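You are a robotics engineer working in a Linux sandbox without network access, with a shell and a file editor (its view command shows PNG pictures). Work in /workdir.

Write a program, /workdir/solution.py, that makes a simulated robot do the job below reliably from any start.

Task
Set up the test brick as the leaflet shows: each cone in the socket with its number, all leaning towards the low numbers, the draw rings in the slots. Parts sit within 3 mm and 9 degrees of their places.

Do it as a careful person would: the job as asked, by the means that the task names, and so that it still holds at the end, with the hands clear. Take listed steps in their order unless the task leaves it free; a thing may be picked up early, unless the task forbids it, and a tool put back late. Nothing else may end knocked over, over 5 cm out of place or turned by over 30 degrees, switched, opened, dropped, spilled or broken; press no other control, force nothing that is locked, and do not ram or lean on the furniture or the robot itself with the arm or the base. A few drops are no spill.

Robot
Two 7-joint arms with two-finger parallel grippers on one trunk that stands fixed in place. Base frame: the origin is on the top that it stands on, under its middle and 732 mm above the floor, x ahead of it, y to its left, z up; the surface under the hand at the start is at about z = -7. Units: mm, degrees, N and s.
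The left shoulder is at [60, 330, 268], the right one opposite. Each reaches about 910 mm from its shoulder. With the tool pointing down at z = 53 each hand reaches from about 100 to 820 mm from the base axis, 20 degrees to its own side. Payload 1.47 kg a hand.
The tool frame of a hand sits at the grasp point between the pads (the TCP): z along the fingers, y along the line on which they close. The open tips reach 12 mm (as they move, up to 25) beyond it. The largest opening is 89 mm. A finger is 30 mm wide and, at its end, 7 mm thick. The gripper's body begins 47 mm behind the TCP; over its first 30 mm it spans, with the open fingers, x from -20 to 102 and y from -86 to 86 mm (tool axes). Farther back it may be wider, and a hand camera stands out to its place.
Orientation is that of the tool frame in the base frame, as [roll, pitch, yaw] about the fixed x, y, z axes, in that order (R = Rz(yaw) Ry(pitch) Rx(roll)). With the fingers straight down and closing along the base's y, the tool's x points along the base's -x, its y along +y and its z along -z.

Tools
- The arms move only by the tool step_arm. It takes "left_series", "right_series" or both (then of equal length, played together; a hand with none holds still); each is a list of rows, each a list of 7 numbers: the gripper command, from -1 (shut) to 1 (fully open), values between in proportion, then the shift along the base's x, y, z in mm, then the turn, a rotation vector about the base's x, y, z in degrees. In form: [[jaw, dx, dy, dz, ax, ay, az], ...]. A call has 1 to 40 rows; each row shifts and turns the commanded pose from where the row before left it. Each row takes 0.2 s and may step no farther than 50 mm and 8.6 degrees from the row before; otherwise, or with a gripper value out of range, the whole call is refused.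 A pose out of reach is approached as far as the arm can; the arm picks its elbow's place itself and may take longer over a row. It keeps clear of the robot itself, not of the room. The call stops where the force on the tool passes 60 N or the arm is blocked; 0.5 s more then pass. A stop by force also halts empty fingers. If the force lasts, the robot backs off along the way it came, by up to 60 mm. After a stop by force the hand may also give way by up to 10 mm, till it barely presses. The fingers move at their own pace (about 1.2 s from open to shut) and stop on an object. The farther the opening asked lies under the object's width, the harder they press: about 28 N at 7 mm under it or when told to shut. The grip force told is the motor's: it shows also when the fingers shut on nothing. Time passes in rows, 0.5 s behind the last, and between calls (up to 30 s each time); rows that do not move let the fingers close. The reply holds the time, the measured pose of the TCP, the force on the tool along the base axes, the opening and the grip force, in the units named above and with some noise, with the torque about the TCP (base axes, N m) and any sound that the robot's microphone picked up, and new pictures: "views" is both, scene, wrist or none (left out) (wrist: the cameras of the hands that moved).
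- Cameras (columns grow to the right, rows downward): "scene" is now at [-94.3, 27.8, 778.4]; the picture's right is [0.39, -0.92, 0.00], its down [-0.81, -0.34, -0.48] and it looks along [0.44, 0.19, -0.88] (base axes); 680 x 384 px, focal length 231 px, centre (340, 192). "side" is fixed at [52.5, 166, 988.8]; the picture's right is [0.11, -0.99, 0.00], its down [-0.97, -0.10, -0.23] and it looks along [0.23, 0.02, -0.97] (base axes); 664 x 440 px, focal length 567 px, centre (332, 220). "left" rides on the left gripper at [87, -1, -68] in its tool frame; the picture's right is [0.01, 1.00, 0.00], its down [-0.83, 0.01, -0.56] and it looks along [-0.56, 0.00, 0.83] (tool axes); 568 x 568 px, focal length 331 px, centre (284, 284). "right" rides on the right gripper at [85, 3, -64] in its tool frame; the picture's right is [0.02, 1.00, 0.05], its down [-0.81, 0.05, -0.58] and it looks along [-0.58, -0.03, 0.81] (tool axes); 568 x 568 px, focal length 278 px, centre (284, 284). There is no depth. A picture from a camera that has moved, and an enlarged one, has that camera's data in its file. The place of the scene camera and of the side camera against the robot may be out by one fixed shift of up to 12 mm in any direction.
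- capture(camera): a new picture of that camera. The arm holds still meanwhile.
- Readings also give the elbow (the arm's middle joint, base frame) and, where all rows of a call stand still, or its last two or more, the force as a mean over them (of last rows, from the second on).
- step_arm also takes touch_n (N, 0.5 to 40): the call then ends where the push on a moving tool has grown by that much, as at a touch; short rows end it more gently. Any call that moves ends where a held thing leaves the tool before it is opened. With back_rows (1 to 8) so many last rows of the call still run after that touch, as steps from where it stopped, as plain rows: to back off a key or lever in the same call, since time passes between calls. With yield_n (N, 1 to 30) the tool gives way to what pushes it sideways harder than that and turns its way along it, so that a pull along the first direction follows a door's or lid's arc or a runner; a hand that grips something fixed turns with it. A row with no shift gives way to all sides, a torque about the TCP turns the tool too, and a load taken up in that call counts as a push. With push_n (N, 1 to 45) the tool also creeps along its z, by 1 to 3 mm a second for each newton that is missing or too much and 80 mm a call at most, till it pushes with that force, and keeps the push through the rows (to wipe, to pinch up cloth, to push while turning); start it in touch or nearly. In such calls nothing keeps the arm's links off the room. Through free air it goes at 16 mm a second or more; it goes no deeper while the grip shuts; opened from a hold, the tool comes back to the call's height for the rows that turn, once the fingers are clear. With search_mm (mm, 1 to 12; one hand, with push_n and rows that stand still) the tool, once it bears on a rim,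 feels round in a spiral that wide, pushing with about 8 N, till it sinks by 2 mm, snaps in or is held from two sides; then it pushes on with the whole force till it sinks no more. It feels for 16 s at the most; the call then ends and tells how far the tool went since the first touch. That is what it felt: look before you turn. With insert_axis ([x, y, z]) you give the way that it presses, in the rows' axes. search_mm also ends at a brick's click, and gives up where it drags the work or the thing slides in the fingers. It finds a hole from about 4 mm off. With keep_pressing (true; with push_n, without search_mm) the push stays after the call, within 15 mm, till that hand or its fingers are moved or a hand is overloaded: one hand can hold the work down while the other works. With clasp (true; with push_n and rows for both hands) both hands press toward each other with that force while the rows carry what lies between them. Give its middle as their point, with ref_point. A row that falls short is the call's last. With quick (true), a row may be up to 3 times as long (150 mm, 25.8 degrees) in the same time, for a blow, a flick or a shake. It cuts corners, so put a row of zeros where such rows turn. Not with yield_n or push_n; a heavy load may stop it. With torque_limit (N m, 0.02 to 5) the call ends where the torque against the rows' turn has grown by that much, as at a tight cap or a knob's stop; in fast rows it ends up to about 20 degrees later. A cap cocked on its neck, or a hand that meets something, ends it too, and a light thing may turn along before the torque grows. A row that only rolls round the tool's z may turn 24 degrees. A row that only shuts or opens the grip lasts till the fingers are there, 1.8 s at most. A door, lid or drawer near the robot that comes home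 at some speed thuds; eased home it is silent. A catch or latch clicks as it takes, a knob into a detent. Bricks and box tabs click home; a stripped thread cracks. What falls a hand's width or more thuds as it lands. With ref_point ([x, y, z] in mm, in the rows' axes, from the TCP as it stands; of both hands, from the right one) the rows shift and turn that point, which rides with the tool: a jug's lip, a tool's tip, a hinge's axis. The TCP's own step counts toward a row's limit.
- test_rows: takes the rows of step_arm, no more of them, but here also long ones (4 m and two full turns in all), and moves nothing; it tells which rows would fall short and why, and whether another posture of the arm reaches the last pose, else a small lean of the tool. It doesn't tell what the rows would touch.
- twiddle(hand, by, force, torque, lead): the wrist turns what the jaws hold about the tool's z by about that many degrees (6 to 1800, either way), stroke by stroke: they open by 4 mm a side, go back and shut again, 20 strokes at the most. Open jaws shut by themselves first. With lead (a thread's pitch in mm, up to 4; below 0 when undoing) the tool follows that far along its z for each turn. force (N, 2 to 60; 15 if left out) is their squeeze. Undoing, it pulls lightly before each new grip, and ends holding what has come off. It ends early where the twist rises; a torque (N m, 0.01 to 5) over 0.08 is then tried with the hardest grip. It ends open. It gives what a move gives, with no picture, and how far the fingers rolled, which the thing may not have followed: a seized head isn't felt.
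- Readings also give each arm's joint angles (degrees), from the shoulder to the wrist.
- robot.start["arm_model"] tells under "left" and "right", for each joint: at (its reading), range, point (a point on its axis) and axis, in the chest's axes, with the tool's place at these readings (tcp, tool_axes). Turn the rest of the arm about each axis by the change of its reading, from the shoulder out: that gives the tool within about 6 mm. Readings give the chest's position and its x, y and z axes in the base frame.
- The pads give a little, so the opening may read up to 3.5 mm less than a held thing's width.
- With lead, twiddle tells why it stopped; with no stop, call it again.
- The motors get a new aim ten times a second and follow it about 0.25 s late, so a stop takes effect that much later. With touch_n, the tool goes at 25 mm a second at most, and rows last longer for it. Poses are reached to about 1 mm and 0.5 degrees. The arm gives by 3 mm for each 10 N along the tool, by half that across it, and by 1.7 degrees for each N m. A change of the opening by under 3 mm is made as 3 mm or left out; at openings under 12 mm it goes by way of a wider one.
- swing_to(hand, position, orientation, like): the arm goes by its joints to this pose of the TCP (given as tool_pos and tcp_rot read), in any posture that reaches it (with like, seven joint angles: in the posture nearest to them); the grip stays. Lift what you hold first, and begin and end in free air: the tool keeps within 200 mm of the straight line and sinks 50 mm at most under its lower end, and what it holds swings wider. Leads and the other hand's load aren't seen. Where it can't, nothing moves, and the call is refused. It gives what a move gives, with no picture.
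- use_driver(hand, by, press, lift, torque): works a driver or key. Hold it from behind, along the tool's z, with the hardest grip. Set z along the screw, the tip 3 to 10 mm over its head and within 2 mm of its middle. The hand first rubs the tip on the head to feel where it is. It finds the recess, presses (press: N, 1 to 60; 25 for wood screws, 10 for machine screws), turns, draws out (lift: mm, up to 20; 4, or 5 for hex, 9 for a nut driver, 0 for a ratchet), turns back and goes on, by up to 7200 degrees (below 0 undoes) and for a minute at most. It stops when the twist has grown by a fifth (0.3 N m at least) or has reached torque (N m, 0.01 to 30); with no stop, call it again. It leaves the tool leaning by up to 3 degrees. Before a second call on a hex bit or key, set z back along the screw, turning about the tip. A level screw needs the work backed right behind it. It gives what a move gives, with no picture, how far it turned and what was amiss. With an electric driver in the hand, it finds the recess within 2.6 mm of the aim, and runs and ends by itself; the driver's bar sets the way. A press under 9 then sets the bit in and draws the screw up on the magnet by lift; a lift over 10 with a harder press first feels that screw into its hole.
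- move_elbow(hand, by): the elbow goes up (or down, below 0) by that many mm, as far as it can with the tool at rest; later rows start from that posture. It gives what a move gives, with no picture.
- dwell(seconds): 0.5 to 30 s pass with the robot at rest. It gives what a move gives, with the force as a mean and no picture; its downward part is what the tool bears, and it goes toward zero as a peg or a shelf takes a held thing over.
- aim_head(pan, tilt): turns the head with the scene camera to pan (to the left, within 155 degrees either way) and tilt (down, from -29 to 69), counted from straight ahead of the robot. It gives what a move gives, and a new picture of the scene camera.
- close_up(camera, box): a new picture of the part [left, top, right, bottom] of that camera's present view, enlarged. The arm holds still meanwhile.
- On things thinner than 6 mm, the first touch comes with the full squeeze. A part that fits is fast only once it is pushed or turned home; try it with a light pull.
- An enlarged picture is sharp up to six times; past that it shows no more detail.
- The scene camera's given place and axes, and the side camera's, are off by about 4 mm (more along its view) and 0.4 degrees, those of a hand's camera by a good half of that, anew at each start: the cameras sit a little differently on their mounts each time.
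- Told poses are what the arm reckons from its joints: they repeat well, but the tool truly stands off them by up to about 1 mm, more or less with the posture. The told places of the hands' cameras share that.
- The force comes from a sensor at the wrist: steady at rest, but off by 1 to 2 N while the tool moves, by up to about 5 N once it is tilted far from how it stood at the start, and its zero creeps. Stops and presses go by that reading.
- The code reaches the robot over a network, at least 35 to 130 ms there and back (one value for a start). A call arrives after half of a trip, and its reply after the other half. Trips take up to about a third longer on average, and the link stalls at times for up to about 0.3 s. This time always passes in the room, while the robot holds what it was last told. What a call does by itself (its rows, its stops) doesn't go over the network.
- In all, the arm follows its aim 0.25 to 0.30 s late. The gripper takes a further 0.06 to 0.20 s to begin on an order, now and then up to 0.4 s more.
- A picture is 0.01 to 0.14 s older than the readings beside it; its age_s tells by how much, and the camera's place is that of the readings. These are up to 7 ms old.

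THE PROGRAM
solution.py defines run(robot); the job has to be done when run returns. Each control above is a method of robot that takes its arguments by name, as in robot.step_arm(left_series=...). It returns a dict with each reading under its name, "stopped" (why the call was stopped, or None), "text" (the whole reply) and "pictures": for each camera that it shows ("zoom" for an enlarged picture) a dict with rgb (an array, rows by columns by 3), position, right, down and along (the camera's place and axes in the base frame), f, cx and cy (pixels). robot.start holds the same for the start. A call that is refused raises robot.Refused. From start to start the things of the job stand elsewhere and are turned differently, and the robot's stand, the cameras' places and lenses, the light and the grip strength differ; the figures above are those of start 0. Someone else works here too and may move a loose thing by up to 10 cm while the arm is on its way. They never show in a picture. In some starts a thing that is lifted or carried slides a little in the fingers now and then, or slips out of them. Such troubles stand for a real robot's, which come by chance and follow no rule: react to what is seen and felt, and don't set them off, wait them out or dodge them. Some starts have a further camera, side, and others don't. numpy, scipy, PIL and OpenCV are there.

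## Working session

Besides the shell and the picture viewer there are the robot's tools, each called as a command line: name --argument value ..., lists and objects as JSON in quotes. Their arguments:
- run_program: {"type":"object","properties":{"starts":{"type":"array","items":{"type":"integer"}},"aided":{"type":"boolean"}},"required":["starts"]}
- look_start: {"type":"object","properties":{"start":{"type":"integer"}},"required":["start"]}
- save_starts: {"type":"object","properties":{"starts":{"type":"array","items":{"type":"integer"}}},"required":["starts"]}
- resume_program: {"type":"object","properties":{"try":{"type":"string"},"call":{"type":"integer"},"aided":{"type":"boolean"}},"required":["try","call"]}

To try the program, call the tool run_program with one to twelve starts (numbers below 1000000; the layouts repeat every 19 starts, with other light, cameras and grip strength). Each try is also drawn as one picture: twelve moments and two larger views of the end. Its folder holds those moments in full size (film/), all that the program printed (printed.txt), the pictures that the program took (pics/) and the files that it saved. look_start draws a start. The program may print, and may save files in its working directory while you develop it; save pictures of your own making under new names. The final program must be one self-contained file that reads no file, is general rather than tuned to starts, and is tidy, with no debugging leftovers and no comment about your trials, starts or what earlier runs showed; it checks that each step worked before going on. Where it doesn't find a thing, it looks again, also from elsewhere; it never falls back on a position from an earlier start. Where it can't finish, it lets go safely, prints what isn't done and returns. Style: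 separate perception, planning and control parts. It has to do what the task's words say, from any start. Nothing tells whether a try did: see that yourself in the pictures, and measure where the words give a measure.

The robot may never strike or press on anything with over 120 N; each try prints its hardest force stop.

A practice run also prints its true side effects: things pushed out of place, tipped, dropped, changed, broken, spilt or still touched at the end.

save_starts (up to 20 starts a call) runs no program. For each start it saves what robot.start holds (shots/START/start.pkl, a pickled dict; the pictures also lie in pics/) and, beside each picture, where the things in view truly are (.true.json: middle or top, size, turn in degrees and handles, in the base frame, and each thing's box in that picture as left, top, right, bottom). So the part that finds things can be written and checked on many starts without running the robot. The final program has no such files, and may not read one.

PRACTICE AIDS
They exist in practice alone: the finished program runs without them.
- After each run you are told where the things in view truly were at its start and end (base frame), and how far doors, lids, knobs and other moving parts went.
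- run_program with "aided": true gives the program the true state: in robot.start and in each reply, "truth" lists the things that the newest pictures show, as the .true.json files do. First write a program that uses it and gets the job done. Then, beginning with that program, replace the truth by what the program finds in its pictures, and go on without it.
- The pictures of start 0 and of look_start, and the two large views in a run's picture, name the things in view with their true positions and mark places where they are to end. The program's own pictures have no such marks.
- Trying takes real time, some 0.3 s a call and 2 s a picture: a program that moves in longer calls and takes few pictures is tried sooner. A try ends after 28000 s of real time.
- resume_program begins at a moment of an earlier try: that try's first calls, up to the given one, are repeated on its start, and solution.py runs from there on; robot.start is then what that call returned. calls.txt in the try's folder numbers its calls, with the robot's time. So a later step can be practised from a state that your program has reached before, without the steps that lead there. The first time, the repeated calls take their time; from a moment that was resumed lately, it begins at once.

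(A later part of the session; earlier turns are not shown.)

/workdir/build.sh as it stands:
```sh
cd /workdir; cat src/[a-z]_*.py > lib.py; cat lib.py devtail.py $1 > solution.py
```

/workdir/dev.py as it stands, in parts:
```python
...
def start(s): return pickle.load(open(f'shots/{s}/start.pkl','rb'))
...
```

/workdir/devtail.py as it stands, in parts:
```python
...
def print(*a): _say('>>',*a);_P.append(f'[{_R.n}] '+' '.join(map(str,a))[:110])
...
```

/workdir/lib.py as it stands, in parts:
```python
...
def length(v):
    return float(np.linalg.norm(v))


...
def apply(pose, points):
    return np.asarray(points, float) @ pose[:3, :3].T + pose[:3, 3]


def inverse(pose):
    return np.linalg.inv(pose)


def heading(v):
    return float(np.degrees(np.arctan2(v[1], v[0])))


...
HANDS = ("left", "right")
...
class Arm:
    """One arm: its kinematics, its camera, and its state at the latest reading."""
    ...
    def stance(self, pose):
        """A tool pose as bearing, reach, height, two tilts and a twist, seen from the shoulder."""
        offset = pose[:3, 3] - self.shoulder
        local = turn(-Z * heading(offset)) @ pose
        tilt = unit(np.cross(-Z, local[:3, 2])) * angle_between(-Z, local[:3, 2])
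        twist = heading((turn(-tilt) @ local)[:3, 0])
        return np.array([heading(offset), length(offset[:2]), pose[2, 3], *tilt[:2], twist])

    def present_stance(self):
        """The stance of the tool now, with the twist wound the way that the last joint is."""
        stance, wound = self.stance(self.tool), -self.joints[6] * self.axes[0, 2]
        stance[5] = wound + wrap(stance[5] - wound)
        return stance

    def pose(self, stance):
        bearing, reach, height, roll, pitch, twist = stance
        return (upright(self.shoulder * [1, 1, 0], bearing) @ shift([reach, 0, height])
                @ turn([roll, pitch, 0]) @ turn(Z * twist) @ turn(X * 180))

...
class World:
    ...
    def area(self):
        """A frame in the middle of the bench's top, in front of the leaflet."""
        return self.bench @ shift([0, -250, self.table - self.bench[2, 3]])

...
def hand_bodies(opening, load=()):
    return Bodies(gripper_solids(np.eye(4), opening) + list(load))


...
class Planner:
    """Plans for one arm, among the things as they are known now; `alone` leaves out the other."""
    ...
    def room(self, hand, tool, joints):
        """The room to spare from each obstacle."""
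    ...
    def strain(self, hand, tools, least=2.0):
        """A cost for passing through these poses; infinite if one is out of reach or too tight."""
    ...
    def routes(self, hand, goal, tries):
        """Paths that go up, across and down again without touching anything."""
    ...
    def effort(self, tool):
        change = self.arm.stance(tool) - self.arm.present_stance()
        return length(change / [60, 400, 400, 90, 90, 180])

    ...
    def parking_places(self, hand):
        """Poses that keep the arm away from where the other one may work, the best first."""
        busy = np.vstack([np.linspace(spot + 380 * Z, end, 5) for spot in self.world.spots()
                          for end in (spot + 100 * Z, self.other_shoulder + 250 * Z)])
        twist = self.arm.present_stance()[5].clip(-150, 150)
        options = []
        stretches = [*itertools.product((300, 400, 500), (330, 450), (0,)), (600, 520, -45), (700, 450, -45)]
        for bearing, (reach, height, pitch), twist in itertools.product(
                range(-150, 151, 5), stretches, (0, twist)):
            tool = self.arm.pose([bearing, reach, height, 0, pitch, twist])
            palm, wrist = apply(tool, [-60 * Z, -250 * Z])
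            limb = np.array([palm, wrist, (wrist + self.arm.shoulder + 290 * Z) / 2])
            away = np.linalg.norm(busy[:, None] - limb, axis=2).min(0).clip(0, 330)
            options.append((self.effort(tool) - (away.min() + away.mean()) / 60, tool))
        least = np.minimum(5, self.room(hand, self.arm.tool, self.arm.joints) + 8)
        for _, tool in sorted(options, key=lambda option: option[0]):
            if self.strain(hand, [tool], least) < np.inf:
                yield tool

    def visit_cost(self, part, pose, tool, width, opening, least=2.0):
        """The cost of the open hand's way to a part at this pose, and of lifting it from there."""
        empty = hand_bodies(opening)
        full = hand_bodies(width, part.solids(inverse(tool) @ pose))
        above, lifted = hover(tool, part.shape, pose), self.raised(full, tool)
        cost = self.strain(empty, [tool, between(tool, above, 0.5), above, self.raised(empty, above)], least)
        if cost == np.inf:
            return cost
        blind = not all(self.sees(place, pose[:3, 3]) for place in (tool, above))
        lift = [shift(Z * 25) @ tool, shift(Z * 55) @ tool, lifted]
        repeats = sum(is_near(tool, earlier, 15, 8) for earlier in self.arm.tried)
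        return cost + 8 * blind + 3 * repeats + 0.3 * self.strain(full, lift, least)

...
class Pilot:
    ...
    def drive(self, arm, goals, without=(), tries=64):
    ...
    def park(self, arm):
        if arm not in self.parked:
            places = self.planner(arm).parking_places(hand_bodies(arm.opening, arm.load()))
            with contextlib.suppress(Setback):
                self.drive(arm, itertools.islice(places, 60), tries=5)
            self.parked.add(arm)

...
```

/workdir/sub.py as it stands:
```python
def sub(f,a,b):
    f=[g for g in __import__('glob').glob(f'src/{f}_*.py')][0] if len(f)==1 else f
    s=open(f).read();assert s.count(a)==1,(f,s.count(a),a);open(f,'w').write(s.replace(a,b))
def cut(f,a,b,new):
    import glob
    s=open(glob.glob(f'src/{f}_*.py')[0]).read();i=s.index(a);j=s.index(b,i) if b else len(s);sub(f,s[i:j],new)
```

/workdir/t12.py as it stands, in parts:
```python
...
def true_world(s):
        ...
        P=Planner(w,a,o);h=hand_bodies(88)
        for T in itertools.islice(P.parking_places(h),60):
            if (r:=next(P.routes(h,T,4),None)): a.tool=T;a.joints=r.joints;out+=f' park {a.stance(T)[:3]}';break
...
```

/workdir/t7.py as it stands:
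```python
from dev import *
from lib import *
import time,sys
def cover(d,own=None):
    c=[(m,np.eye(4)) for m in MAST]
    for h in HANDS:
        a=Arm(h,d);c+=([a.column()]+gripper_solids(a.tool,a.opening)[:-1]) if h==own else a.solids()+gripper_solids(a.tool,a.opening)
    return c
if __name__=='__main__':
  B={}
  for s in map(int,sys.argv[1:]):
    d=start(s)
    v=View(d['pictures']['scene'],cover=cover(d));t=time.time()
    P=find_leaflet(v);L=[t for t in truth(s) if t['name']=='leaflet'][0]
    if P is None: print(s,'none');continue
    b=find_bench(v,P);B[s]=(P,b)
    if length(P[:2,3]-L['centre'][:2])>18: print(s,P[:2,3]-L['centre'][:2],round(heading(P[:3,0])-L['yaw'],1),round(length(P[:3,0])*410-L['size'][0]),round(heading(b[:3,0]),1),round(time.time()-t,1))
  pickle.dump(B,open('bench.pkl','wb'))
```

```bash
cd /workdir && cat src/c_vision.py src/d_finding.py
```

```text
# ======================================================================================
# Perception: pictures, and fitting models to them
# ======================================================================================

OPPONENT = np.array([[1 / 3, 1 / 3, 1 / 3], [1, -1, 0], [0.5, 0.5, -1]], np.float32)
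Scan = collections.namedtuple("Scan", "index outline pixels normals step probe offsets peaks darkens")


def blur(image, sigma):
    return cv2.GaussianBlur(image, (0, 0), sigma)


def sample(image, pixels):
    """Values at sub-pixel places, given as an array of rows by columns by 2."""
    pixels = np.clip(pixels - 0.5, -1e4, 1e4).astype(np.float32)
    return cv2.remap(image, pixels, None, cv2.INTER_LINEAR, borderMode=cv2.BORDER_REPLICATE)


def tone(rgb):
    """Log brightness, red against green and yellow against blue; shade leaves the last two."""
    return np.log(np.asarray(rgb, np.float32) + 6) @ OPPONENT.T


class View:
    """A picture with its camera. `cover` lists the (solid, pose) pairs that may hide things."""

    def __init__(self, picture, offset=(0, 0, 0), cover=()):
        self.rgb = np.asarray(picture["rgb"], np.float32)
        self.pose = shift(offset) @ camera_pose(picture)
        self.eye = self.pose[:3, 3]
        self.f = picture["f"]
        self.centre = np.array([picture["cx"], picture["cy"]])
        self.size = np.array(self.rgb.shape[1::-1])
        self.cover = self.in_frame(cover)
        self.free = np.pad(1 - self.silhouette(self.cover)[1:-1, 1:-1], 1).astype(np.float32)
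        self.contrast = blur(self.rgb @ OPPONENT.T, 0.8)
        slopes = np.linalg.norm(self.contrast[::3, 2::3] - self.contrast[::3, :-2:3], axis=2) / 2
        self.grain = max(0.25, float(np.percentile(slopes, 40)))
        self.tones = tone(blur(self.rgb, 1.0))

    def pixels(self, local):
        """Pixels of points in the camera's own axes."""
        return self.centre + self.f * local[..., :2] / np.maximum(local[..., 2:], 1.0)

    def project(self, points):
        return self.pixels(apply(inverse(self.pose), points))

    def rays(self, pixels):
        flat = (np.asarray(pixels, float) - self.centre) / self.f
        return np.concatenate([flat, np.ones_like(flat[..., :1])], -1) @ self.pose[:3, :3].T

    def on_plane(self, pixels, point, normal=Z):
        rays = self.rays(pixels)
        return self.eye + rays * (((point - self.eye) @ normal) / (rays @ normal))[..., None]

    def contains(self, pixels, border=2):
        return np.all((pixels > border) & (pixels < self.size - border), -1)

    def in_frame(self, solids):
        """Those of the (solid, pose) pairs that reach into the picture."""
        corners = self.rays(self.size * [[0, 0], [1, 0], [1, 1], [0, 1]])
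        inward = np.vstack([np.cross(corners, np.roll(corners, -1, 0)), self.pose[:3, 2]])
        return [(solid, pose) for solid, pose in solids
                if ((apply(pose, solid.corners) - self.eye) @ inward.T).max(0).min() > 0]

    def hidden(self, points, others=()):
        out = np.zeros(len(points), bool)
        for solid, pose in [*self.cover, *others]:
            back = inverse(pose)
            out |= solid.entry(apply(back, self.eye), apply(back, points), 1 / size_of(pose)) < 1
        return out

    def shows(self, point):
        return self.contains(self.project(point), 20) and not self.hidden(point[None])[0]

    def mm_per_pixel(self, point):
        return max(apply(inverse(self.pose), point)[2], 1.0) / self.f

    def fill(self, clouds, shrink=1):
        """A mask of the hulls of some sets of points, in a picture that many times smaller."""
        mask = np.zeros(tuple(self.size[::-1] // shrink), np.uint8)
        for points in clouds:
            corners = np.clip(self.project(points) / shrink - 0.5, -2e4, 2e4)
            cv2.fillConvexPoly(mask, cv2.convexHull((corners * 16).astype(np.int32)), 1, shift=4)
        return mask

    def silhouette(self, solids, shrink=1):
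        return self.fill([apply(pose, solid.corners) for solid, pose in solids], shrink)

    def tone_at(self, points):
        return np.median(sample(self.tones, self.project(points)[None])[0], 0)

    def background(self, width):
        """The tones of the picture with all things removed that are well under `width` pixels."""
        size = np.maximum(self.size * min(1.0, 21 / width), 8).astype(int)
        small = cv2.resize(np.uint8(self.rgb), tuple(size), interpolation=cv2.INTER_AREA)
        return tone(cv2.resize(cv2.medianBlur(small, 21), tuple(self.size)))

    def likeness(self, colour):
        """For each pixel, from 0 to 1, how much it looks like a surface of this tone."""
        off = self.tones - colour
        spread = 0.05 + 0.2 * length(np.median(off[::8, ::8, 1:], (0, 1)))
        too_dark = np.clip(-off[..., 0] - 0.45, 0, None) / 0.25
        return np.exp(-0.5 * ((off[..., 1:] ** 2).sum(-1) / spread ** 2 + too_dark ** 2))


class Sighting:
    """A shape in a view, among `others` that may hide it.

    With a likeness map it is a coloured part, without one a light block with dark holes.
    """

    def __init__(self, view, shape, likeness=None, others=()):
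        self.view, self.shape, self.likeness = view, shape, likeness
        self.others = view.in_frame(others)

    def scan(self, pose, reach):
        """Reads the picture across the shape's lines, to `reach` mm on either side of them."""
        view, shape = self.view, self.shape
        index, outline = shape.lines_seen(apply(inverse(pose), view.eye))
        world = apply(pose, shape.points[index])
        pixels = view.project(world)
        keep = view.contains(pixels, 3) & ~view.hidden(world, self.others)
        if not keep.any():
            return None
        index, outline, pixels = index[keep], outline[keep], pixels[keep]
        step = view.mm_per_pixel(np.median(world[keep], 0))
        along, out = (view.project(apply(pose, shape.points[index] + 0.1 * d[index])) - pixels
                      for d in (shape.along, shape.out))
        along = unit(along)
        normals = along[:, ::-1] * [1, -1]
        normals *= np.where((normals * out).sum(1) < 0, -1, 1)[:, None]
        span = int(np.clip(np.ceil(reach / step), 2, 60))
        probe = pixels[:, None] + np.arange(-span - 3, span + 4)[:, None] * normals[:, None]
        profile = np.mean([sample(view.contrast, probe + k * along[:, None])
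                           for k in (-1.5, 0, 1.5)], 0)
        slope = (profile[:, 2:] - profile[:, :-2]) / 2
        strength = np.linalg.norm(slope, axis=2)
        a, b, c = strength[:, 1:-3], strength[:, 2:-2], strength[:, 3:-1]
        fine = np.clip(0.5 * (a - c) / np.minimum(a - 2 * b + c, -1e-6), -0.5, 0.5)
        return Scan(index, outline, pixels, normals, step, probe, np.arange(-span, span + 1) + fine,
                    b * ((b >= a) & (b >= c)), slope[:, 2:-2, 0] < 0)

    def find_edges(self, pose, reach):
        """Picks for each point of the shape's lines the likeliest edge near it."""
        scan = self.scan(pose, reach)
        if scan is None:
            self.points, self.found, self.normals = np.zeros((1, 3)), np.zeros(2), np.zeros((1, 2))
            self.weights, self.step = np.zeros(1), 1.0
            return
        span = scan.offsets.shape[1] // 2
        if self.likeness is None:
            fits = np.where(scan.darkens, 1.0, 0.4 * ~self.shape.on_rim[scan.index, None])
        else:
            like = sample(self.likeness, scan.probe)
            fits = np.where(scan.outline[:, None], np.clip(like[:, :-6] - like[:, 6:], 0.12, 1),
                            0.5 * (reach < 1.5))
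        score = np.sqrt(scan.peaks) * fits * np.exp(-0.5 * (scan.offsets / span) ** 2)
        pick = np.arange(len(score)), score.argmax(1)
        self.points, self.normals, self.step = self.shape.points[scan.index], scan.normals, scan.step
        self.found = scan.pixels + scan.offsets[pick][:, None] * scan.normals
        self.weights = np.clip((scan.peaks[pick] - 0.7) / 2.5, 0, 1) * np.clip(fits[pick] * 4, 0, 1)

    def misses(self, pose):
        """How far, in pixels, the lines at this pose lie from the edges found."""
        return ((self.view.project(apply(pose, self.points)) - self.found) * self.normals).sum(1)

    def support(self, pose, rims_only=False):
        """The share of the shape's lines that lies on clear edges; the outline counts most."""
        scan = self.scan(pose, 1.5)
        if scan is None:
            return 0.0
        clear = (np.clip(scan.peaks / self.view.grain - 2, 0, 1)
                 * np.clip(4 * scan.peaks / (scan.peaks.max(1, keepdims=True) + 1e-6), 0, 1))
        hits = (clear * np.exp(-(scan.offsets / max(1.6, 0.5 / scan.step)) ** 2)).max(1)
        on_rim = self.shape.on_rim[scan.index]
        weights = on_rim if rims_only else np.where(scan.outline, 1.0, 0.3 + 0.2 * on_rim)
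        return float(hits @ weights / max(weights.sum(), 30))


def fit_edges(sightings, poses_of, spread, reaches, start=0.0):
    """Finds the numbers x for which poses_of(x) lays each sighting's shape on its edges.

    `spread` tells how far each number may plausibly be from zero; `reaches` are the
    narrowing search widths in mm.
    """
    spread = np.asarray(spread, float)
    free = np.flatnonzero(spread > 0)
    x = np.zeros(len(spread)) + start
    prior = np.diag(spread[free] ** -2.0)

    def misses(values):
        return np.concatenate([s.misses(p) for s, p in zip(sightings, poses_of(values))])

    for reach in reaches:
        for sighting, pose in zip(sightings, poses_of(x)):
            sighting.find_edges(pose, reach)
        weights = np.concatenate([s.weights for s in sightings])
        width = np.concatenate([np.full(len(s.weights), max(0.7, 0.3 * reach / s.step))
                                for s in sightings])
        now = misses(x)
        steps = np.eye(len(x))[free] * 1e-4
        slopes = np.stack([(misses(x + step) - now) / 1e-4 for step in steps], 1)
        for _ in range(5):
            now = misses(x)
            trust = weights / (1 + (now / width) ** 2) ** 2 / (3 * width) ** 2
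            normal = slopes.T @ (slopes * trust[:, None]) + prior
            x[free] -= np.linalg.solve(normal, slopes.T @ (trust * now) + prior @ x[free])
    return x


# ======================================================================================
# Perception: finding the things
# ======================================================================================

TABLE_GUESS = -5.0
SEARCH_AREA = (620, 450)
# How far a part may be from a guess: shifts along and turns about x, y and z.
RESTING, SEATED, LOOSE = [3, 3, 0.5, 0, 0, 8], [1.5, 1.5, 0.7, 5, 5, 5], [3, 3, 3, 8, 8, 8]
Match = collections.namedtuple("Match", "quality pose")
NO_MATCH = Match(0.0, None)
Glimpse = collections.namedtuple("Glimpse", "view pixel colour")


def best_of(matches):
    return max(matches, key=lambda match: match.quality, default=NO_MATCH)


def consensus(matches):
    """The best match, rated by the sum of the qualities of all that agree with it."""
    def backing(pose):
        return sum(m.quality for m in matches if is_near(m.pose, pose, 5, 15))

    return best_of(Match(backing(m.pose), m.pose) for m in sorted(matches, key=lambda m: -m.quality))


def level_grid(frame, half_x, half_y, step):
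    """Points of a frame's x-y plane, as rows (along y) by columns (along x) by 3."""
    x, y = np.meshgrid(*(np.arange(-round(h / step), round(h / step) + 1) * step
                         for h in (half_x, half_y)))
    return apply(frame, np.stack([x, y, 0 * x], -1))


def rectify(view, image, points, others=()):
    """An image's values at a grid of points, and whether each point is in plain sight."""
    pixels = view.project(points)
    return sample(image, pixels), sample(view.free - view.silhouette(view.in_frame(others)), pixels) > 0.5


def find_leaflet(view):
    """The scaled pose of the leaflet, a large light board that faces the robot, or None."""
    light = cv2.morphologyEx(view.tones[..., 0], cv2.MORPH_CLOSE, np.ones((7, 7)))
    table, seen = rectify(view, light, level_grid(shift([250, 0, TABLE_GUESS]), 150, 250, 10))
    paper = np.clip((light - np.median(table[seen]) - 0.3) / 0.45, 0, 1)
    layers = np.dstack([blur(paper, 2.5), view.free])
    steps = np.linspace(0.06, 0.94, 7)[:, None]
    edges = list(zip(SHEET, np.roll(SHEET, -1, 0)))
    border = np.vstack([a + steps * (b - a) for a, b in edges])
    outward = np.repeat([unit((a + b) / 2 - SHEET.mean(0)) for a, b in edges], len(steps), 0)
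    probes = np.vstack([border - 16 * outward, border + 16 * outward])
    places = level_grid(shift([600, 0, TABLE_GUESS]), 300, 600, 15).reshape(-1, 3)
    guesses = []
    for yaw, size in itertools.product(range(-180, 12, 4), (0.96, 1.03, 1.1)):
        pose = turn(Z * yaw) @ scaling(size)
        inner, outer = np.split(
            sample(layers, view.project(places[:, None] + apply(pose, probes))), 2, 1)
        score = ((inner[..., 0] - 1.5 * outer[..., 0]) * inner[..., 1] * outer[..., 1]).mean(1)
        guesses.append((score.max(), shift(places[score.argmax()]) @ pose))
    fits = []
    for _, guess in sorted(guesses, key=lambda g: -g[0])[:5]:
        def poses(x):
            return [nudged(guess, x) @ scaling(1 + x[6])]

        sighting = Sighting(view, LEAFLET, paper)
        x = fit_edges([sighting], poses, [30, 30, 2, 0, 0, 8, 0.06], [25, 18, 12, 8, 6])
        support = sighting.support(poses(x)[0])
        fits.append((support * len(sighting.points), support, poses(x)[0]))
    count, support, pose = max(fits, key=lambda f: f[0])
    return pose if support > 0.6 and count > 55 else None


def find_bench(view, leaflet):
    """A frame under the leaflet whose x runs along the planks, and so along the back wall."""
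    frame = upright(leaflet[:3, 3], heading(leaflet[:3, 0]))
    points = level_grid(frame @ shift([0, -330, 0]), 480, 300, 2.0)
    light, free = rectify(view, tone(view.rgb)[..., 0], points)
    bare = free & (np.abs(blur(light, 2) - np.median(light[free])) < 0.35)
    grain = (blur(light, 0.8) - blur(light, 2.5)) * cv2.erode(np.uint8(bare), np.ones((9, 9)))

    def streakiness(yaw):
        across = (points @ (frame @ turn(Z * yaw))[:3, 1] / 3).ravel()
        return (np.bincount((across - across.min()).astype(int), grain.ravel()) ** 2).sum()

    return frame @ turn(Z * max(np.arange(-35, 35, 0.5), key=streakiness))


def calibrate(view, tool):
    """By how much, in tool axes, a hand camera sits off its told place; None if unclear."""
    pads = [(x, y, z) for x in (-5, 5) for y in (-45, 45) for z in (-5, -15)]
    dark = np.clip(1 - (view.tones[..., 0] - view.tone_at(apply(tool, pads))[0]) / 0.7, 0, 1)
    sighting = Sighting(view, OPEN_FINGERS, dark, [(KNUCKLES, tool)])
    x = fit_edges([sighting], lambda x: [tool @ shift(x)], [3, 3, 3], [7, 5, 3, 2, 1, 0.7])
    return -x if sighting.support(tool @ shift(x)) > 0.6 else None


def woodiness(view):
    """High where the picture is yellowish and light, as the brick and the holder are."""
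    return view.tones @ np.float32([0.4, -0.4, 1])


def block_pattern(shape, points):
    """1 where these points of its top's plane lie on a block, 0 in its holes, between round it."""
    pattern = np.where(np.all(np.abs(points[..., :2]) < shape.corners.max(0)[:2], -1), 1, 0.6)
    for corners, _ in shape.rims:
        inward = np.cross(Z, np.roll(corners, -1, 0) - corners)
        pattern *= (points @ inward.T - (corners * inward).sum(1)).min(-1) < 0
    return np.float32(pattern)


def fit_block(view, shape, guess, doubt, others=(), size_doubt=0.0, height_doubt=0.0):
    """Refines the pose of a block, which may be off by about `doubt` mm."""
    def poses(x):
        return [nudged(guess, x) @ scaling(1 + x[6])]

    sighting = Sighting(view, shape, None, others)
    reaches = [r for r in (8, 5, 3) if r <= 2 * doubt] + [2, 1, 0.6]
    x = fit_edges([sighting], poses, [doubt, doubt, height_doubt, 0, 0, doubt / 2, size_doubt], reaches)
    pose = poses(x)[0]
    quality = sighting.support(pose)
    return Match(min(quality, sighting.support(pose, rims_only=True)) if size_doubt else quality, pose)


def align_block(view, shape, guess):
    """Turns and shifts a rough pose of a block till the pattern of its holes agrees."""
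    half, step, slack = shape.corners.max(0)[:2] + 6, 1.5, 16
    pattern = blur(block_pattern(shape, level_grid(np.eye(4), *half, step)), 1.0)
    light = view.tones[..., 0] if shape is BRICK else woodiness(view)
    matches = []
    for flip in (0, 180):
        turned = []
        for yaw in range(flip - 6, flip + 7, 3):
            frame = guess @ turn(Z * yaw)
            image, seen = rectify(view, light, level_grid(frame, *(half + slack * step), step))
            image[~seen] = np.median(image[seen]) if seen.any() else 0
            _, top, _, at = cv2.minMaxLoc(cv2.matchTemplate(image, pattern, cv2.TM_CCOEFF_NORMED))
            turned.append(Match(top, frame @ shift([*(np.array(at) - slack) * step, 0])))
        matches.append(best_of(turned))
    return [match.pose for match in matches]


def find_blocks(view, shape, area, scale, others=()):
    """Matches for the brick or the holder anywhere round the level frame `area`, the best first."""
    step = 4.0
    top = area @ shift(-Z * shape.corners[:, 2].min() * scale)
    points = level_grid(top, *SEARCH_AREA, step)
    wood, seen = rectify(view, blur(woodiness(view), 1.5), points, others)
    if seen.sum() < 400:
        return []
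    wood = np.float32(np.where(seen, np.clip(wood - np.percentile(wood[seen], 35), 0, 0.5), 0.15))
    patch = level_grid(np.eye(4), 160, 160, step) / scale
    best, best_yaw = np.full(seen.shape, -1.0), np.zeros(seen.shape)
    for yaw in range(0, 180, 5):
        beyond = (np.abs(apply(turn(-Z * yaw), patch)[..., :2]) - shape.corners.max(0)[:2]).max(-1)
        inside, around = beyond < 0, np.abs(beyond - 16) < 12
        score = cv2.filter2D(wood, -1, inside / inside.sum() - around / around.sum())
        best_yaw[score > best] = yaw
        best = np.maximum(best, score)
    matches = []
    while len(matches) < 4 and best.max() > 0.06:
        peak = np.unravel_index(best.argmax(), best.shape)
        rough = upright(points[peak], heading(area[:3, 0]) + best_yaw[peak]) @ scaling(scale)
        quality, pose = best_of(fit_block(view, shape, guess, 5, others, size_doubt=0.04)
                                for guess in align_block(view, shape, rough))
        matches.append(Match(quality, squared(pose) @ scaling(scale)))
        best[np.linalg.norm(points - points[peak], axis=-1) < 80] = -1
    return sorted(matches, key=lambda match: -match.quality)


def measure_block(views, shape, guess, others=()):
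    """A block's pose with its true height and scale, from views of different sides."""
    def poses(x):
        return [nudged(guess, x) @ scaling(1 + x[6])] * len(views)

    sightings = [Sighting(view, shape, None, others) for view in views]
    x = fit_edges(sightings, poses, [5, 5, 6, 0, 0, 2, 0.04], [6, 4, 3, 2, 1.5, 1])
    pose = poses(x)[0]
    return Match(min(fit_block(view, shape, pose, 1, others).quality for view in views), pose)


def part_mask(view, shape, pose, shrink=1):
    """The pixels that a part fills; one can see through a ring."""
    mask = view.silhouette(shape.placed(pose), shrink)
    bores = [view.fill([apply(pose, corners)], shrink) for corners, _ in shape.rims]
    return mask & ~np.min(bores, 0) if bores else mask


def colour_in(view, mask):
    chosen = view.tones[(mask > 0) & (view.free > 0)]
    return np.median(chosen, 0) if len(chosen) else np.zeros(3, np.float32)


def refine(sightings, guess, spread, reach, shakes=0, frame=None):
    """Lays a part on the edges within reach; `spread` tells how far it may shift and turn.

    A poor fit may have caught on a wrong edge, and is shaken up to so many times.
    """
    def poses(x):
        return [nudged(guess, x, frame)] * len(sightings)

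    def attempt(start, widest):
        reaches = [r for r in (8, 5, 3, 2, 1, 0.6) if r <= widest]
        x = fit_edges(sightings, poses, spread, reaches, start)
        support = np.mean([s.support(pose) for s, pose in zip(sightings, poses(x))])
        return support - 0.003 * length(x / np.maximum(spread, 1e-6)) ** 2, x

    quality, best = attempt(0.0, reach)
    for k, jolt in enumerate(np.random.default_rng(0).normal(size=(shakes, 6)) * spread):
        if k and quality > 0.96 - k / 600:
            break
        start, widest = ((best + jolt / 2, 2), (best + jolt / 2, 3), (jolt, 3))[k % 3] if k else (0.0, 1)
        rival, x = attempt(start, widest)
        if rival > quality + 0.005:
            quality, best = rival, x
    return Match(quality, poses(best)[0])


def polish(sightings, guess, spread, frame=None):
    return refine(sightings, guess, spread, max(3, 2 * max(spread[:3])), 36, frame)


def fit_part(view, shape, guess, spread, others=(), frame=None):
    """Refines the pose of a part that is known to within a few mm."""
    likeness = view.likeness(colour_in(view, part_mask(view, shape, guess)))
    return polish([Sighting(view, shape, likeness, others)], guess, spread, frame)


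def find_cone_in_hole(view, floor, others):
    """The match and the colour of a cone that stands, turned any way, on a hole's floor."""
    colour = view.tone_at(apply(floor, np.vstack([circle(3, 6) + Z * z for z in range(16, 34, 3)])))
    sightings = [Sighting(view, CONE, view.likeness(colour), others)]
    rough = best_of(refine(sightings, floor @ turn(Z * yaw), RESTING, 5) for yaw in range(0, 360, 20))
    match = best_of(fit_part(view, CONE, rough.pose @ turn(Z * yaw), RESTING, others)
                    for yaw in ((0,) if rough.quality > 0.9 else (0, 120, 240)))
    return match, colour_in(view, part_mask(view, CONE, match.pose))


def name_cones(colours):
    """For the tones of some cones in the same light, which of CONE_TINTS each one has."""
    known = np.array(list(CONE_TINTS.values()))
    if len(colours) < 3:
        return ()
    return min(itertools.permutations(range(len(known)), len(colours)),
               key=lambda order: np.var(colours - known[list(order)], 0) @ [0.1, 1, 1])


def find_blobs(view, tint, area, others):
    """Small patches that differ from the bench by about this tint, the likeliest first.

    Each is given by its middle in the picture and its colour.
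    """
    tones, seen = rectify(view, view.tones, level_grid(area, *SEARCH_AREA, 8), others)
    bench = np.median(tones[seen], 0) if seen.sum() > 10 else np.median(view.tones, (0, 1))
    ground = view.background(110 / view.mm_per_pixel(view.on_plane(view.size / 2, area[:3, 3])))
    weights = np.float32([0.3, 1, 0.7])
    off, wanted = (view.tones - ground) * weights, (bench + tint - ground) * weights
    scale = np.maximum(np.linalg.norm(wanted, axis=-1), 0.15)
    share = (off * unit(wanted)).sum(-1) / scale
    astray = np.linalg.norm(np.cross(off, unit(wanted)), axis=-1) / scale
    score = np.minimum(share, 1.2) - astray / np.maximum(share, 1)
    screens = [pair for pair in view.in_frame(others) if pair[0] not in BRICK.solids + HOLDER.solids]
    mask = np.uint8((score > 0.25) & (view.free > view.silhouette(screens)))
    count, labels, stats, middles = cv2.connectedComponentsWithStats(
        cv2.morphologyEx(mask, cv2.MORPH_OPEN, np.ones((2, 2))))
    blobs = []
    for k in range(1, count):
        point = view.on_plane(middles[k], area[:3, 3] + 25 * Z)
        extent = stats[k, cv2.CC_STAT_AREA] * view.mm_per_pixel(point) ** 2
        if 120 < extent < 6000 and np.all(np.abs(apply(inverse(area), point)[:2]) < SEARCH_AREA):
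            merit = score[labels == k].mean() * min(extent, 600)
            blobs.append((merit, middles[k], colour_in(view, labels == k)))
    return [blob[1:] for blob in sorted(blobs, key=lambda blob: -blob[0])]


def find_part(view, shape, colour, rests, pixel, others=()):
    """The best match near a pixel for a part that lies, turned any way, in one of these rests."""
    sighting = Sighting(view, shape, view.likeness(colour), others)
    shrink = max(1, int(1.0 / view.mm_per_pixel(view.on_plane(pixel, rests[0][:3, 3]))))
    evidence = cv2.resize(np.float32((sighting.likeness - 0.35) * view.free),
                          tuple(view.size // shrink), interpolation=cv2.INTER_AREA)
    slack = 20
    evidence = np.pad(evidence, slack)
    guesses = []
    for rest, yaw in itertools.product(rests, range(0, 360, 10)):
        pose = turn(Z * yaw) @ rest
        middle = apply(pose, shape.middle)
        mask = part_mask(view, shape, shift(view.on_plane(pixel, middle) - middle) @ pose, shrink)
        halo = cv2.dilate(mask, np.ones((7, 7)))
        left, top, width, height = cv2.boundingRect(halo)
        if not width:
            continue
        pattern = np.float32(1.5 * mask - 0.5 * halo)[top:top + height, left:left + width]
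        window = evidence[top:top + height + 2 * slack, left:left + width + 2 * slack]
        _, score, _, at = cv2.minMaxLoc(cv2.matchTemplate(window, pattern, cv2.TM_CCORR))
        found = view.on_plane(pixel + (np.array(at) - slack) * shrink, middle)
        guesses.append(Match(score, shift(found - middle) @ pose))
    guesses.sort(key=lambda guess: -guess.quality)
    match = best_of(refine([sighting], guess.pose, RESTING, 3) for guess in guesses[:16])
    return polish([sighting], match.pose, RESTING) if match.quality > 0.3 else match


def find_tumbled(glimpses, shape, scale, table, others):
    """The match of a part that may lean any way, from glimpses of it from two sides."""
    views = [glimpse.view for glimpse in glimpses]
    rays = [unit(view.rays(pixel)) for view, pixel, _ in glimpses]
    across = [np.eye(3) - np.outer(ray, ray) for ray in rays]
    if angle_between(*rays) < 20:
        return NO_MATCH
    centre = np.linalg.solve(sum(across), sum(a @ view.eye for a, view in zip(across, views)))
    if length(across[0] @ (centre - views[0].eye)) > 12 or not -15 < centre[2] - table < 100:
        return NO_MATCH
    sightings = [Sighting(view, shape, view.likeness(colour), others) for view, _, colour in glimpses]
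    body = (shape.points - 1.5 * shape.out)[::len(shape.points) // 70]
    heart = body.mean(0)
    likenesses = [blur(s.likeness, 1 / s.view.mm_per_pixel(centre)) for s in sightings]
    random = np.random.default_rng(0)
    turns, places = Rotation.random(600, random), np.tile(centre, (600, 1))
    for keep, jolt in ((300, 5.0), (150, 3.0), (80, 2.0), (40, 1.2)):
        family = np.repeat(np.arange(len(places)), 40)
        jolts = random.normal(size=(len(family), 6)) * jolt
        jolts[::40] = 0
        turns = Rotation.from_rotvec(3 * jolts[:, 3:], degrees=True) * turns[family]
        places = places[family] + jolts[:, :3]
        points = scale * (body - heart) @ turns.as_matrix().swapaxes(1, 2) + places[:, None]
        score = sum(sample(likeness, view.project(points)).mean(1)
                    for view, likeness in zip(views, likenesses)).reshape(-1, 40)
        fittest = np.argsort(-score.max(1))[:keep]
        chosen = 40 * fittest + score.argmax(1)[fittest]
        turns, places = turns[chosen], places[chosen]
    rough = best_of(refine(sightings, make_pose(scale * axes, place) @ shift(-heart), LOOSE, 5)
                    for axes, place in zip(turns.as_matrix(), places))
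    return polish(sightings, rough.pose, LOOSE)
```

```bash
cd /workdir && export OMP_NUM_THREADS=1 && sh build.sh && cat > t29.py <<'E'
from t12 import *
s=int(sys.argv[1])
d=start(s);w=true_world(s);A=[Arm(h,d) for h in HANDS]
A.sort(key=lambda a:length((a.shoulder-w.area()[:3,3])[:2]))
print('wall heading',heading(w.wall[:3,1]),[int(-apply(inverse(w.wall),a.shoulder)[1]) for a in A],w.area()[:3,3])
a,o=A[::-1]
P=Planner(w,a,o);h=hand_bodies(88)
print(a.name,a.present_stance(),a.joints,P.room(h,a.tool,a.joints)[[0,1,2,3,4,5,6,7,-1]],o.present_stance())
for k,T in enumerate(itertools.islice(P.parking_places(h),200)):
    r=next(P.routes(h,T,5),None)
    if k%6==0 or r: print(k,a.stance(T),r is not None)
    if r: break
E
python t29.py 12; python t29.py 13
```

```text
wall heading 51.33875383247543 [750, 235] [ 421.28 -141.22   -7.  ]
left [ -29.6   448.74  284.6     0.05   -0.09 -150.5 ] [  34.3   -5.8   -4.5  114.    -0.5   71.6 -150. ] [206.93 308.77 150.16 186.45 175.04  41.99  20.08 211.    72.69] [ 21.68 391.84 250.9   -0.     0.   158.22]
0 [-140.  500.  330.    0.    0. -150.] False
6 [-145.  500.  450.    0.    0. -150.] False
12 [-150.  400.  450.    0.    0. -150.] False
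18 [-145.  500.  330.   -0.   -0.    0.] False
24 [-145.  300.  450.   -0.   -0.   -0.] False
30 [-140.  700.  450.   -0.  -45.   -0.] False
36 [-145.  700.  450.   -0.  -45.   -0.] False
42 [-140.  300.  330.   -0.   -0.   -0.] False
48 [ 125.  300.  330.    0.    0. -150.] False
54 [120. 300. 450.  -0.  -0.   0.] False
60 [125. 300. 330.  -0.   0.  -0.] False
66 [ 135.  300.  330.    0.    0. -150.] False
72 [ 135.  300.  450.    0.    0. -150.] False
78 [130. 300. 450.  -0.  -0.  -0.] False
84 [135. 500. 330.  -0.   0.   0.] False
90 [135. 500. 450.  -0.   0.   0.] False
96 [ 145.  400.  450.    0.    0. -150.] False
101 [ -25.  600.  520.    0.  -45. -150.] True
wall heading 80.446507077253 [783, 132] [645.73 -43.16  -2.  ]
left [ -18.92  373.55  346.9     0.03   -0.09 -161.08] [  13.6  -20.4    4.4  117.7    1.5   82.5 -162.5] [193.9  338.99 145.83 182.14 164.02 -23.    41.3  206.   167.58] [ 21.47 390.55 290.5    0.    -0.   158.63]
0 [-140.  500.  330.    0.    0. -150.] False
6 [-150.  400.  450.    0.    0. -150.] False
12 [-145.  600.  520.    0.  -45. -150.] False
18 [-150.  600.  520.    0.  -45. -150.] False
24 [-150.  700.  450.    0.  -45. -150.] False
30 [-110.  500.  450.   -0.    0.   -0.] False
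31 [-105.  400.  450.    0.    0. -150.] True
```

```bash
cd /workdir && export OMP_NUM_THREADS=1 && python - <<'E'
from sub import *
cut('f','        twist = self.arm.present_stance()[5].clip(-150, 150)','    def visit_cost','''        bearings = np.arange(-80, 151, 5) * np.sign(self.arm.shoulder[1])
        stretches = [*itertools.product((300, 400, 500), (330, 450), (0,)),
                     (600, 520, -45), (700, 450, -45)]
        twists = (0, self.arm.present_stance()[5].clip(-150, 150))
        options = []
        for bearing, (reach, height, pitch), twist in itertools.product(bearings, stretches, twists):
            tool = self.arm.pose([bearing, reach, height, 0, pitch, twist])
            palm, wrist = apply(tool, [-60 * Z, -250 * Z])
            limb = np.array([palm, wrist, (wrist + self.arm.shoulder + 290 * Z) / 2])
            away = np.linalg.norm(busy[:, None] - limb, axis=2).min(0).clip(0, 330)
            options.append((self.effort(tool) - (away.min() + away.mean()) / 60, bearing // 15, tool))
        least = np.minimum(5, self.room(hand, self.arm.tool, self.arm.joints) + 8)
        offered = collections.Counter()
        for _, sector, tool in sorted(options, key=lambda option: option[0]):
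            if offered[sector] < 4 and self.strain(hand, [tool], least) < np.inf:
                offered[sector] += 1
                yield tool

''')
sub('g','self.drive(arm, itertools.islice(places, 60), tries=5)','self.drive(arm, places, tries=5)')
sub('t12.py','itertools.islice(P.parking_places(h),60)','P.parking_places(h)')
E
sh build.sh; (python t12.py 0 1 2 3 4 5 6 7 8 9 > a.txt & python t12.py 10 11 12 13 14 15 16 17 18 > b.txt; wait; cat a.txt b.txt)
```

```text
 0 l wall[676, 558] park [ 10. 500. 330.] park [ 75. 500. 450.] 3.2 4.2 4.2 3.8 3.9 3.7 4.0 6.9 8s
 1 r wall[723, 155] park [-35. 500. 450.] park [-50. 400. 450.] 4.8 4.2 4.2 3.5 3.8 3.4 3.2 2.8 8s
 2 l wall[707, 199] park [ 25. 300. 450.] park [ 45. 400. 330.] 2.7 3.3 3.0 3.3 2.6 6.0 3.3 3.5 8s
 3 l wall[743, 254] park [ 10. 300. 450.] park [ 50. 500. 450.] 2.8 3.3 3.0 3.1 2.9 4.1 5.6 3.5 8s
 4 r wall[700, 158] park [-40. 500. 450.] park [-55. 500. 450.] 3.7 3.9 6.2 3.5 4.3 5.4 3.2 3.3 7s
 5 l wall[669, 712] park [  0. 500. 450.] park [125. 500. 330.] 5.3 3.6 3.6 4.3 3.7 5.2 5.6 5.7 10s
 6 r wall[780, 224] park [-20. 600. 520.] park [-30. 500. 450.] 2.3 3.5 3.7 3.5 3.5 3.4 2.9 4.6 8s
 7 l wall[637, 676] park [  0. 500. 330.] park [100. 400. 450.] 3.2 3.3 4.0 3.4 3.3 7.0/-/ 3.5 4.0 9s
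 8 r wall[717, 629] park [ 20. 500. 450.] park [-50. 500. 450.] 4.3 3.8 3.6 4.0 3.9 3.4 4.0 4.0 7s
 9 l wall[705, 250] park [ 20. 300. 450.] park [ 55. 400. 450.] 3.9 4.4 3.9 3.4 3.6 7.0 7.0 4.0 8s
10 r wall[693, 669] park [  5. 500. 450.] park [-75. 500. 450.] 3.6 3.7 4.4 3.8 4.2 5.8 4.2 9.2/-/ 8s
11 l wall[721, 723] park [ 10. 500. 330.] park [ 85. 500. 450.] 2.6 3.8 3.2 3.9 3.1 4.2 3.9 3.9 9s
12 r wall[750, 235] park [-25. 600. 520.] park [-50. 500. 450.] 3.2 3.5 3.6 3.4 3.7 3.2 3.4 3.2 8s
13 r wall[783, 132] park [-15. 500. 450.] park [-20. 300. 330.] 2.6 3.1 3.0 3.2 2.7 5.7 5.6 -/-/ 8s
14 l wall[698, 261] park [ 20. 300. 450.] park [ 70. 400. 450.] 2.9 3.6 3.8 3.7 3.8 5.1 5.5 7.1/-/ 9s
15 r wall[716, 146] park [-40. 500. 450.] park [-60. 400. 450.] 3.7 5.3 4.9 3.7 3.8 3.7 5.0 3.1 8s
16 l wall[757, 252] park [ 25. 600. 520.] park [ 30. 400. 450.] 2.3 3.9 3.7 2.8 3.3 4.8 4.0 3.7 7s
17 r wall[762, 124] park [-25. 500. 450.] park [-30. 300. 450.] 4.1 4.5 3.5 4.1 4.0 2.5 2.8 2.8 7s
18 l wall[751, 375] park [ 20. 500. 450.] park [ 75. 500. 450.] 2.2 3.2 3.7 3.9 3.6 3.6 -/5.1 6.0 8s
```

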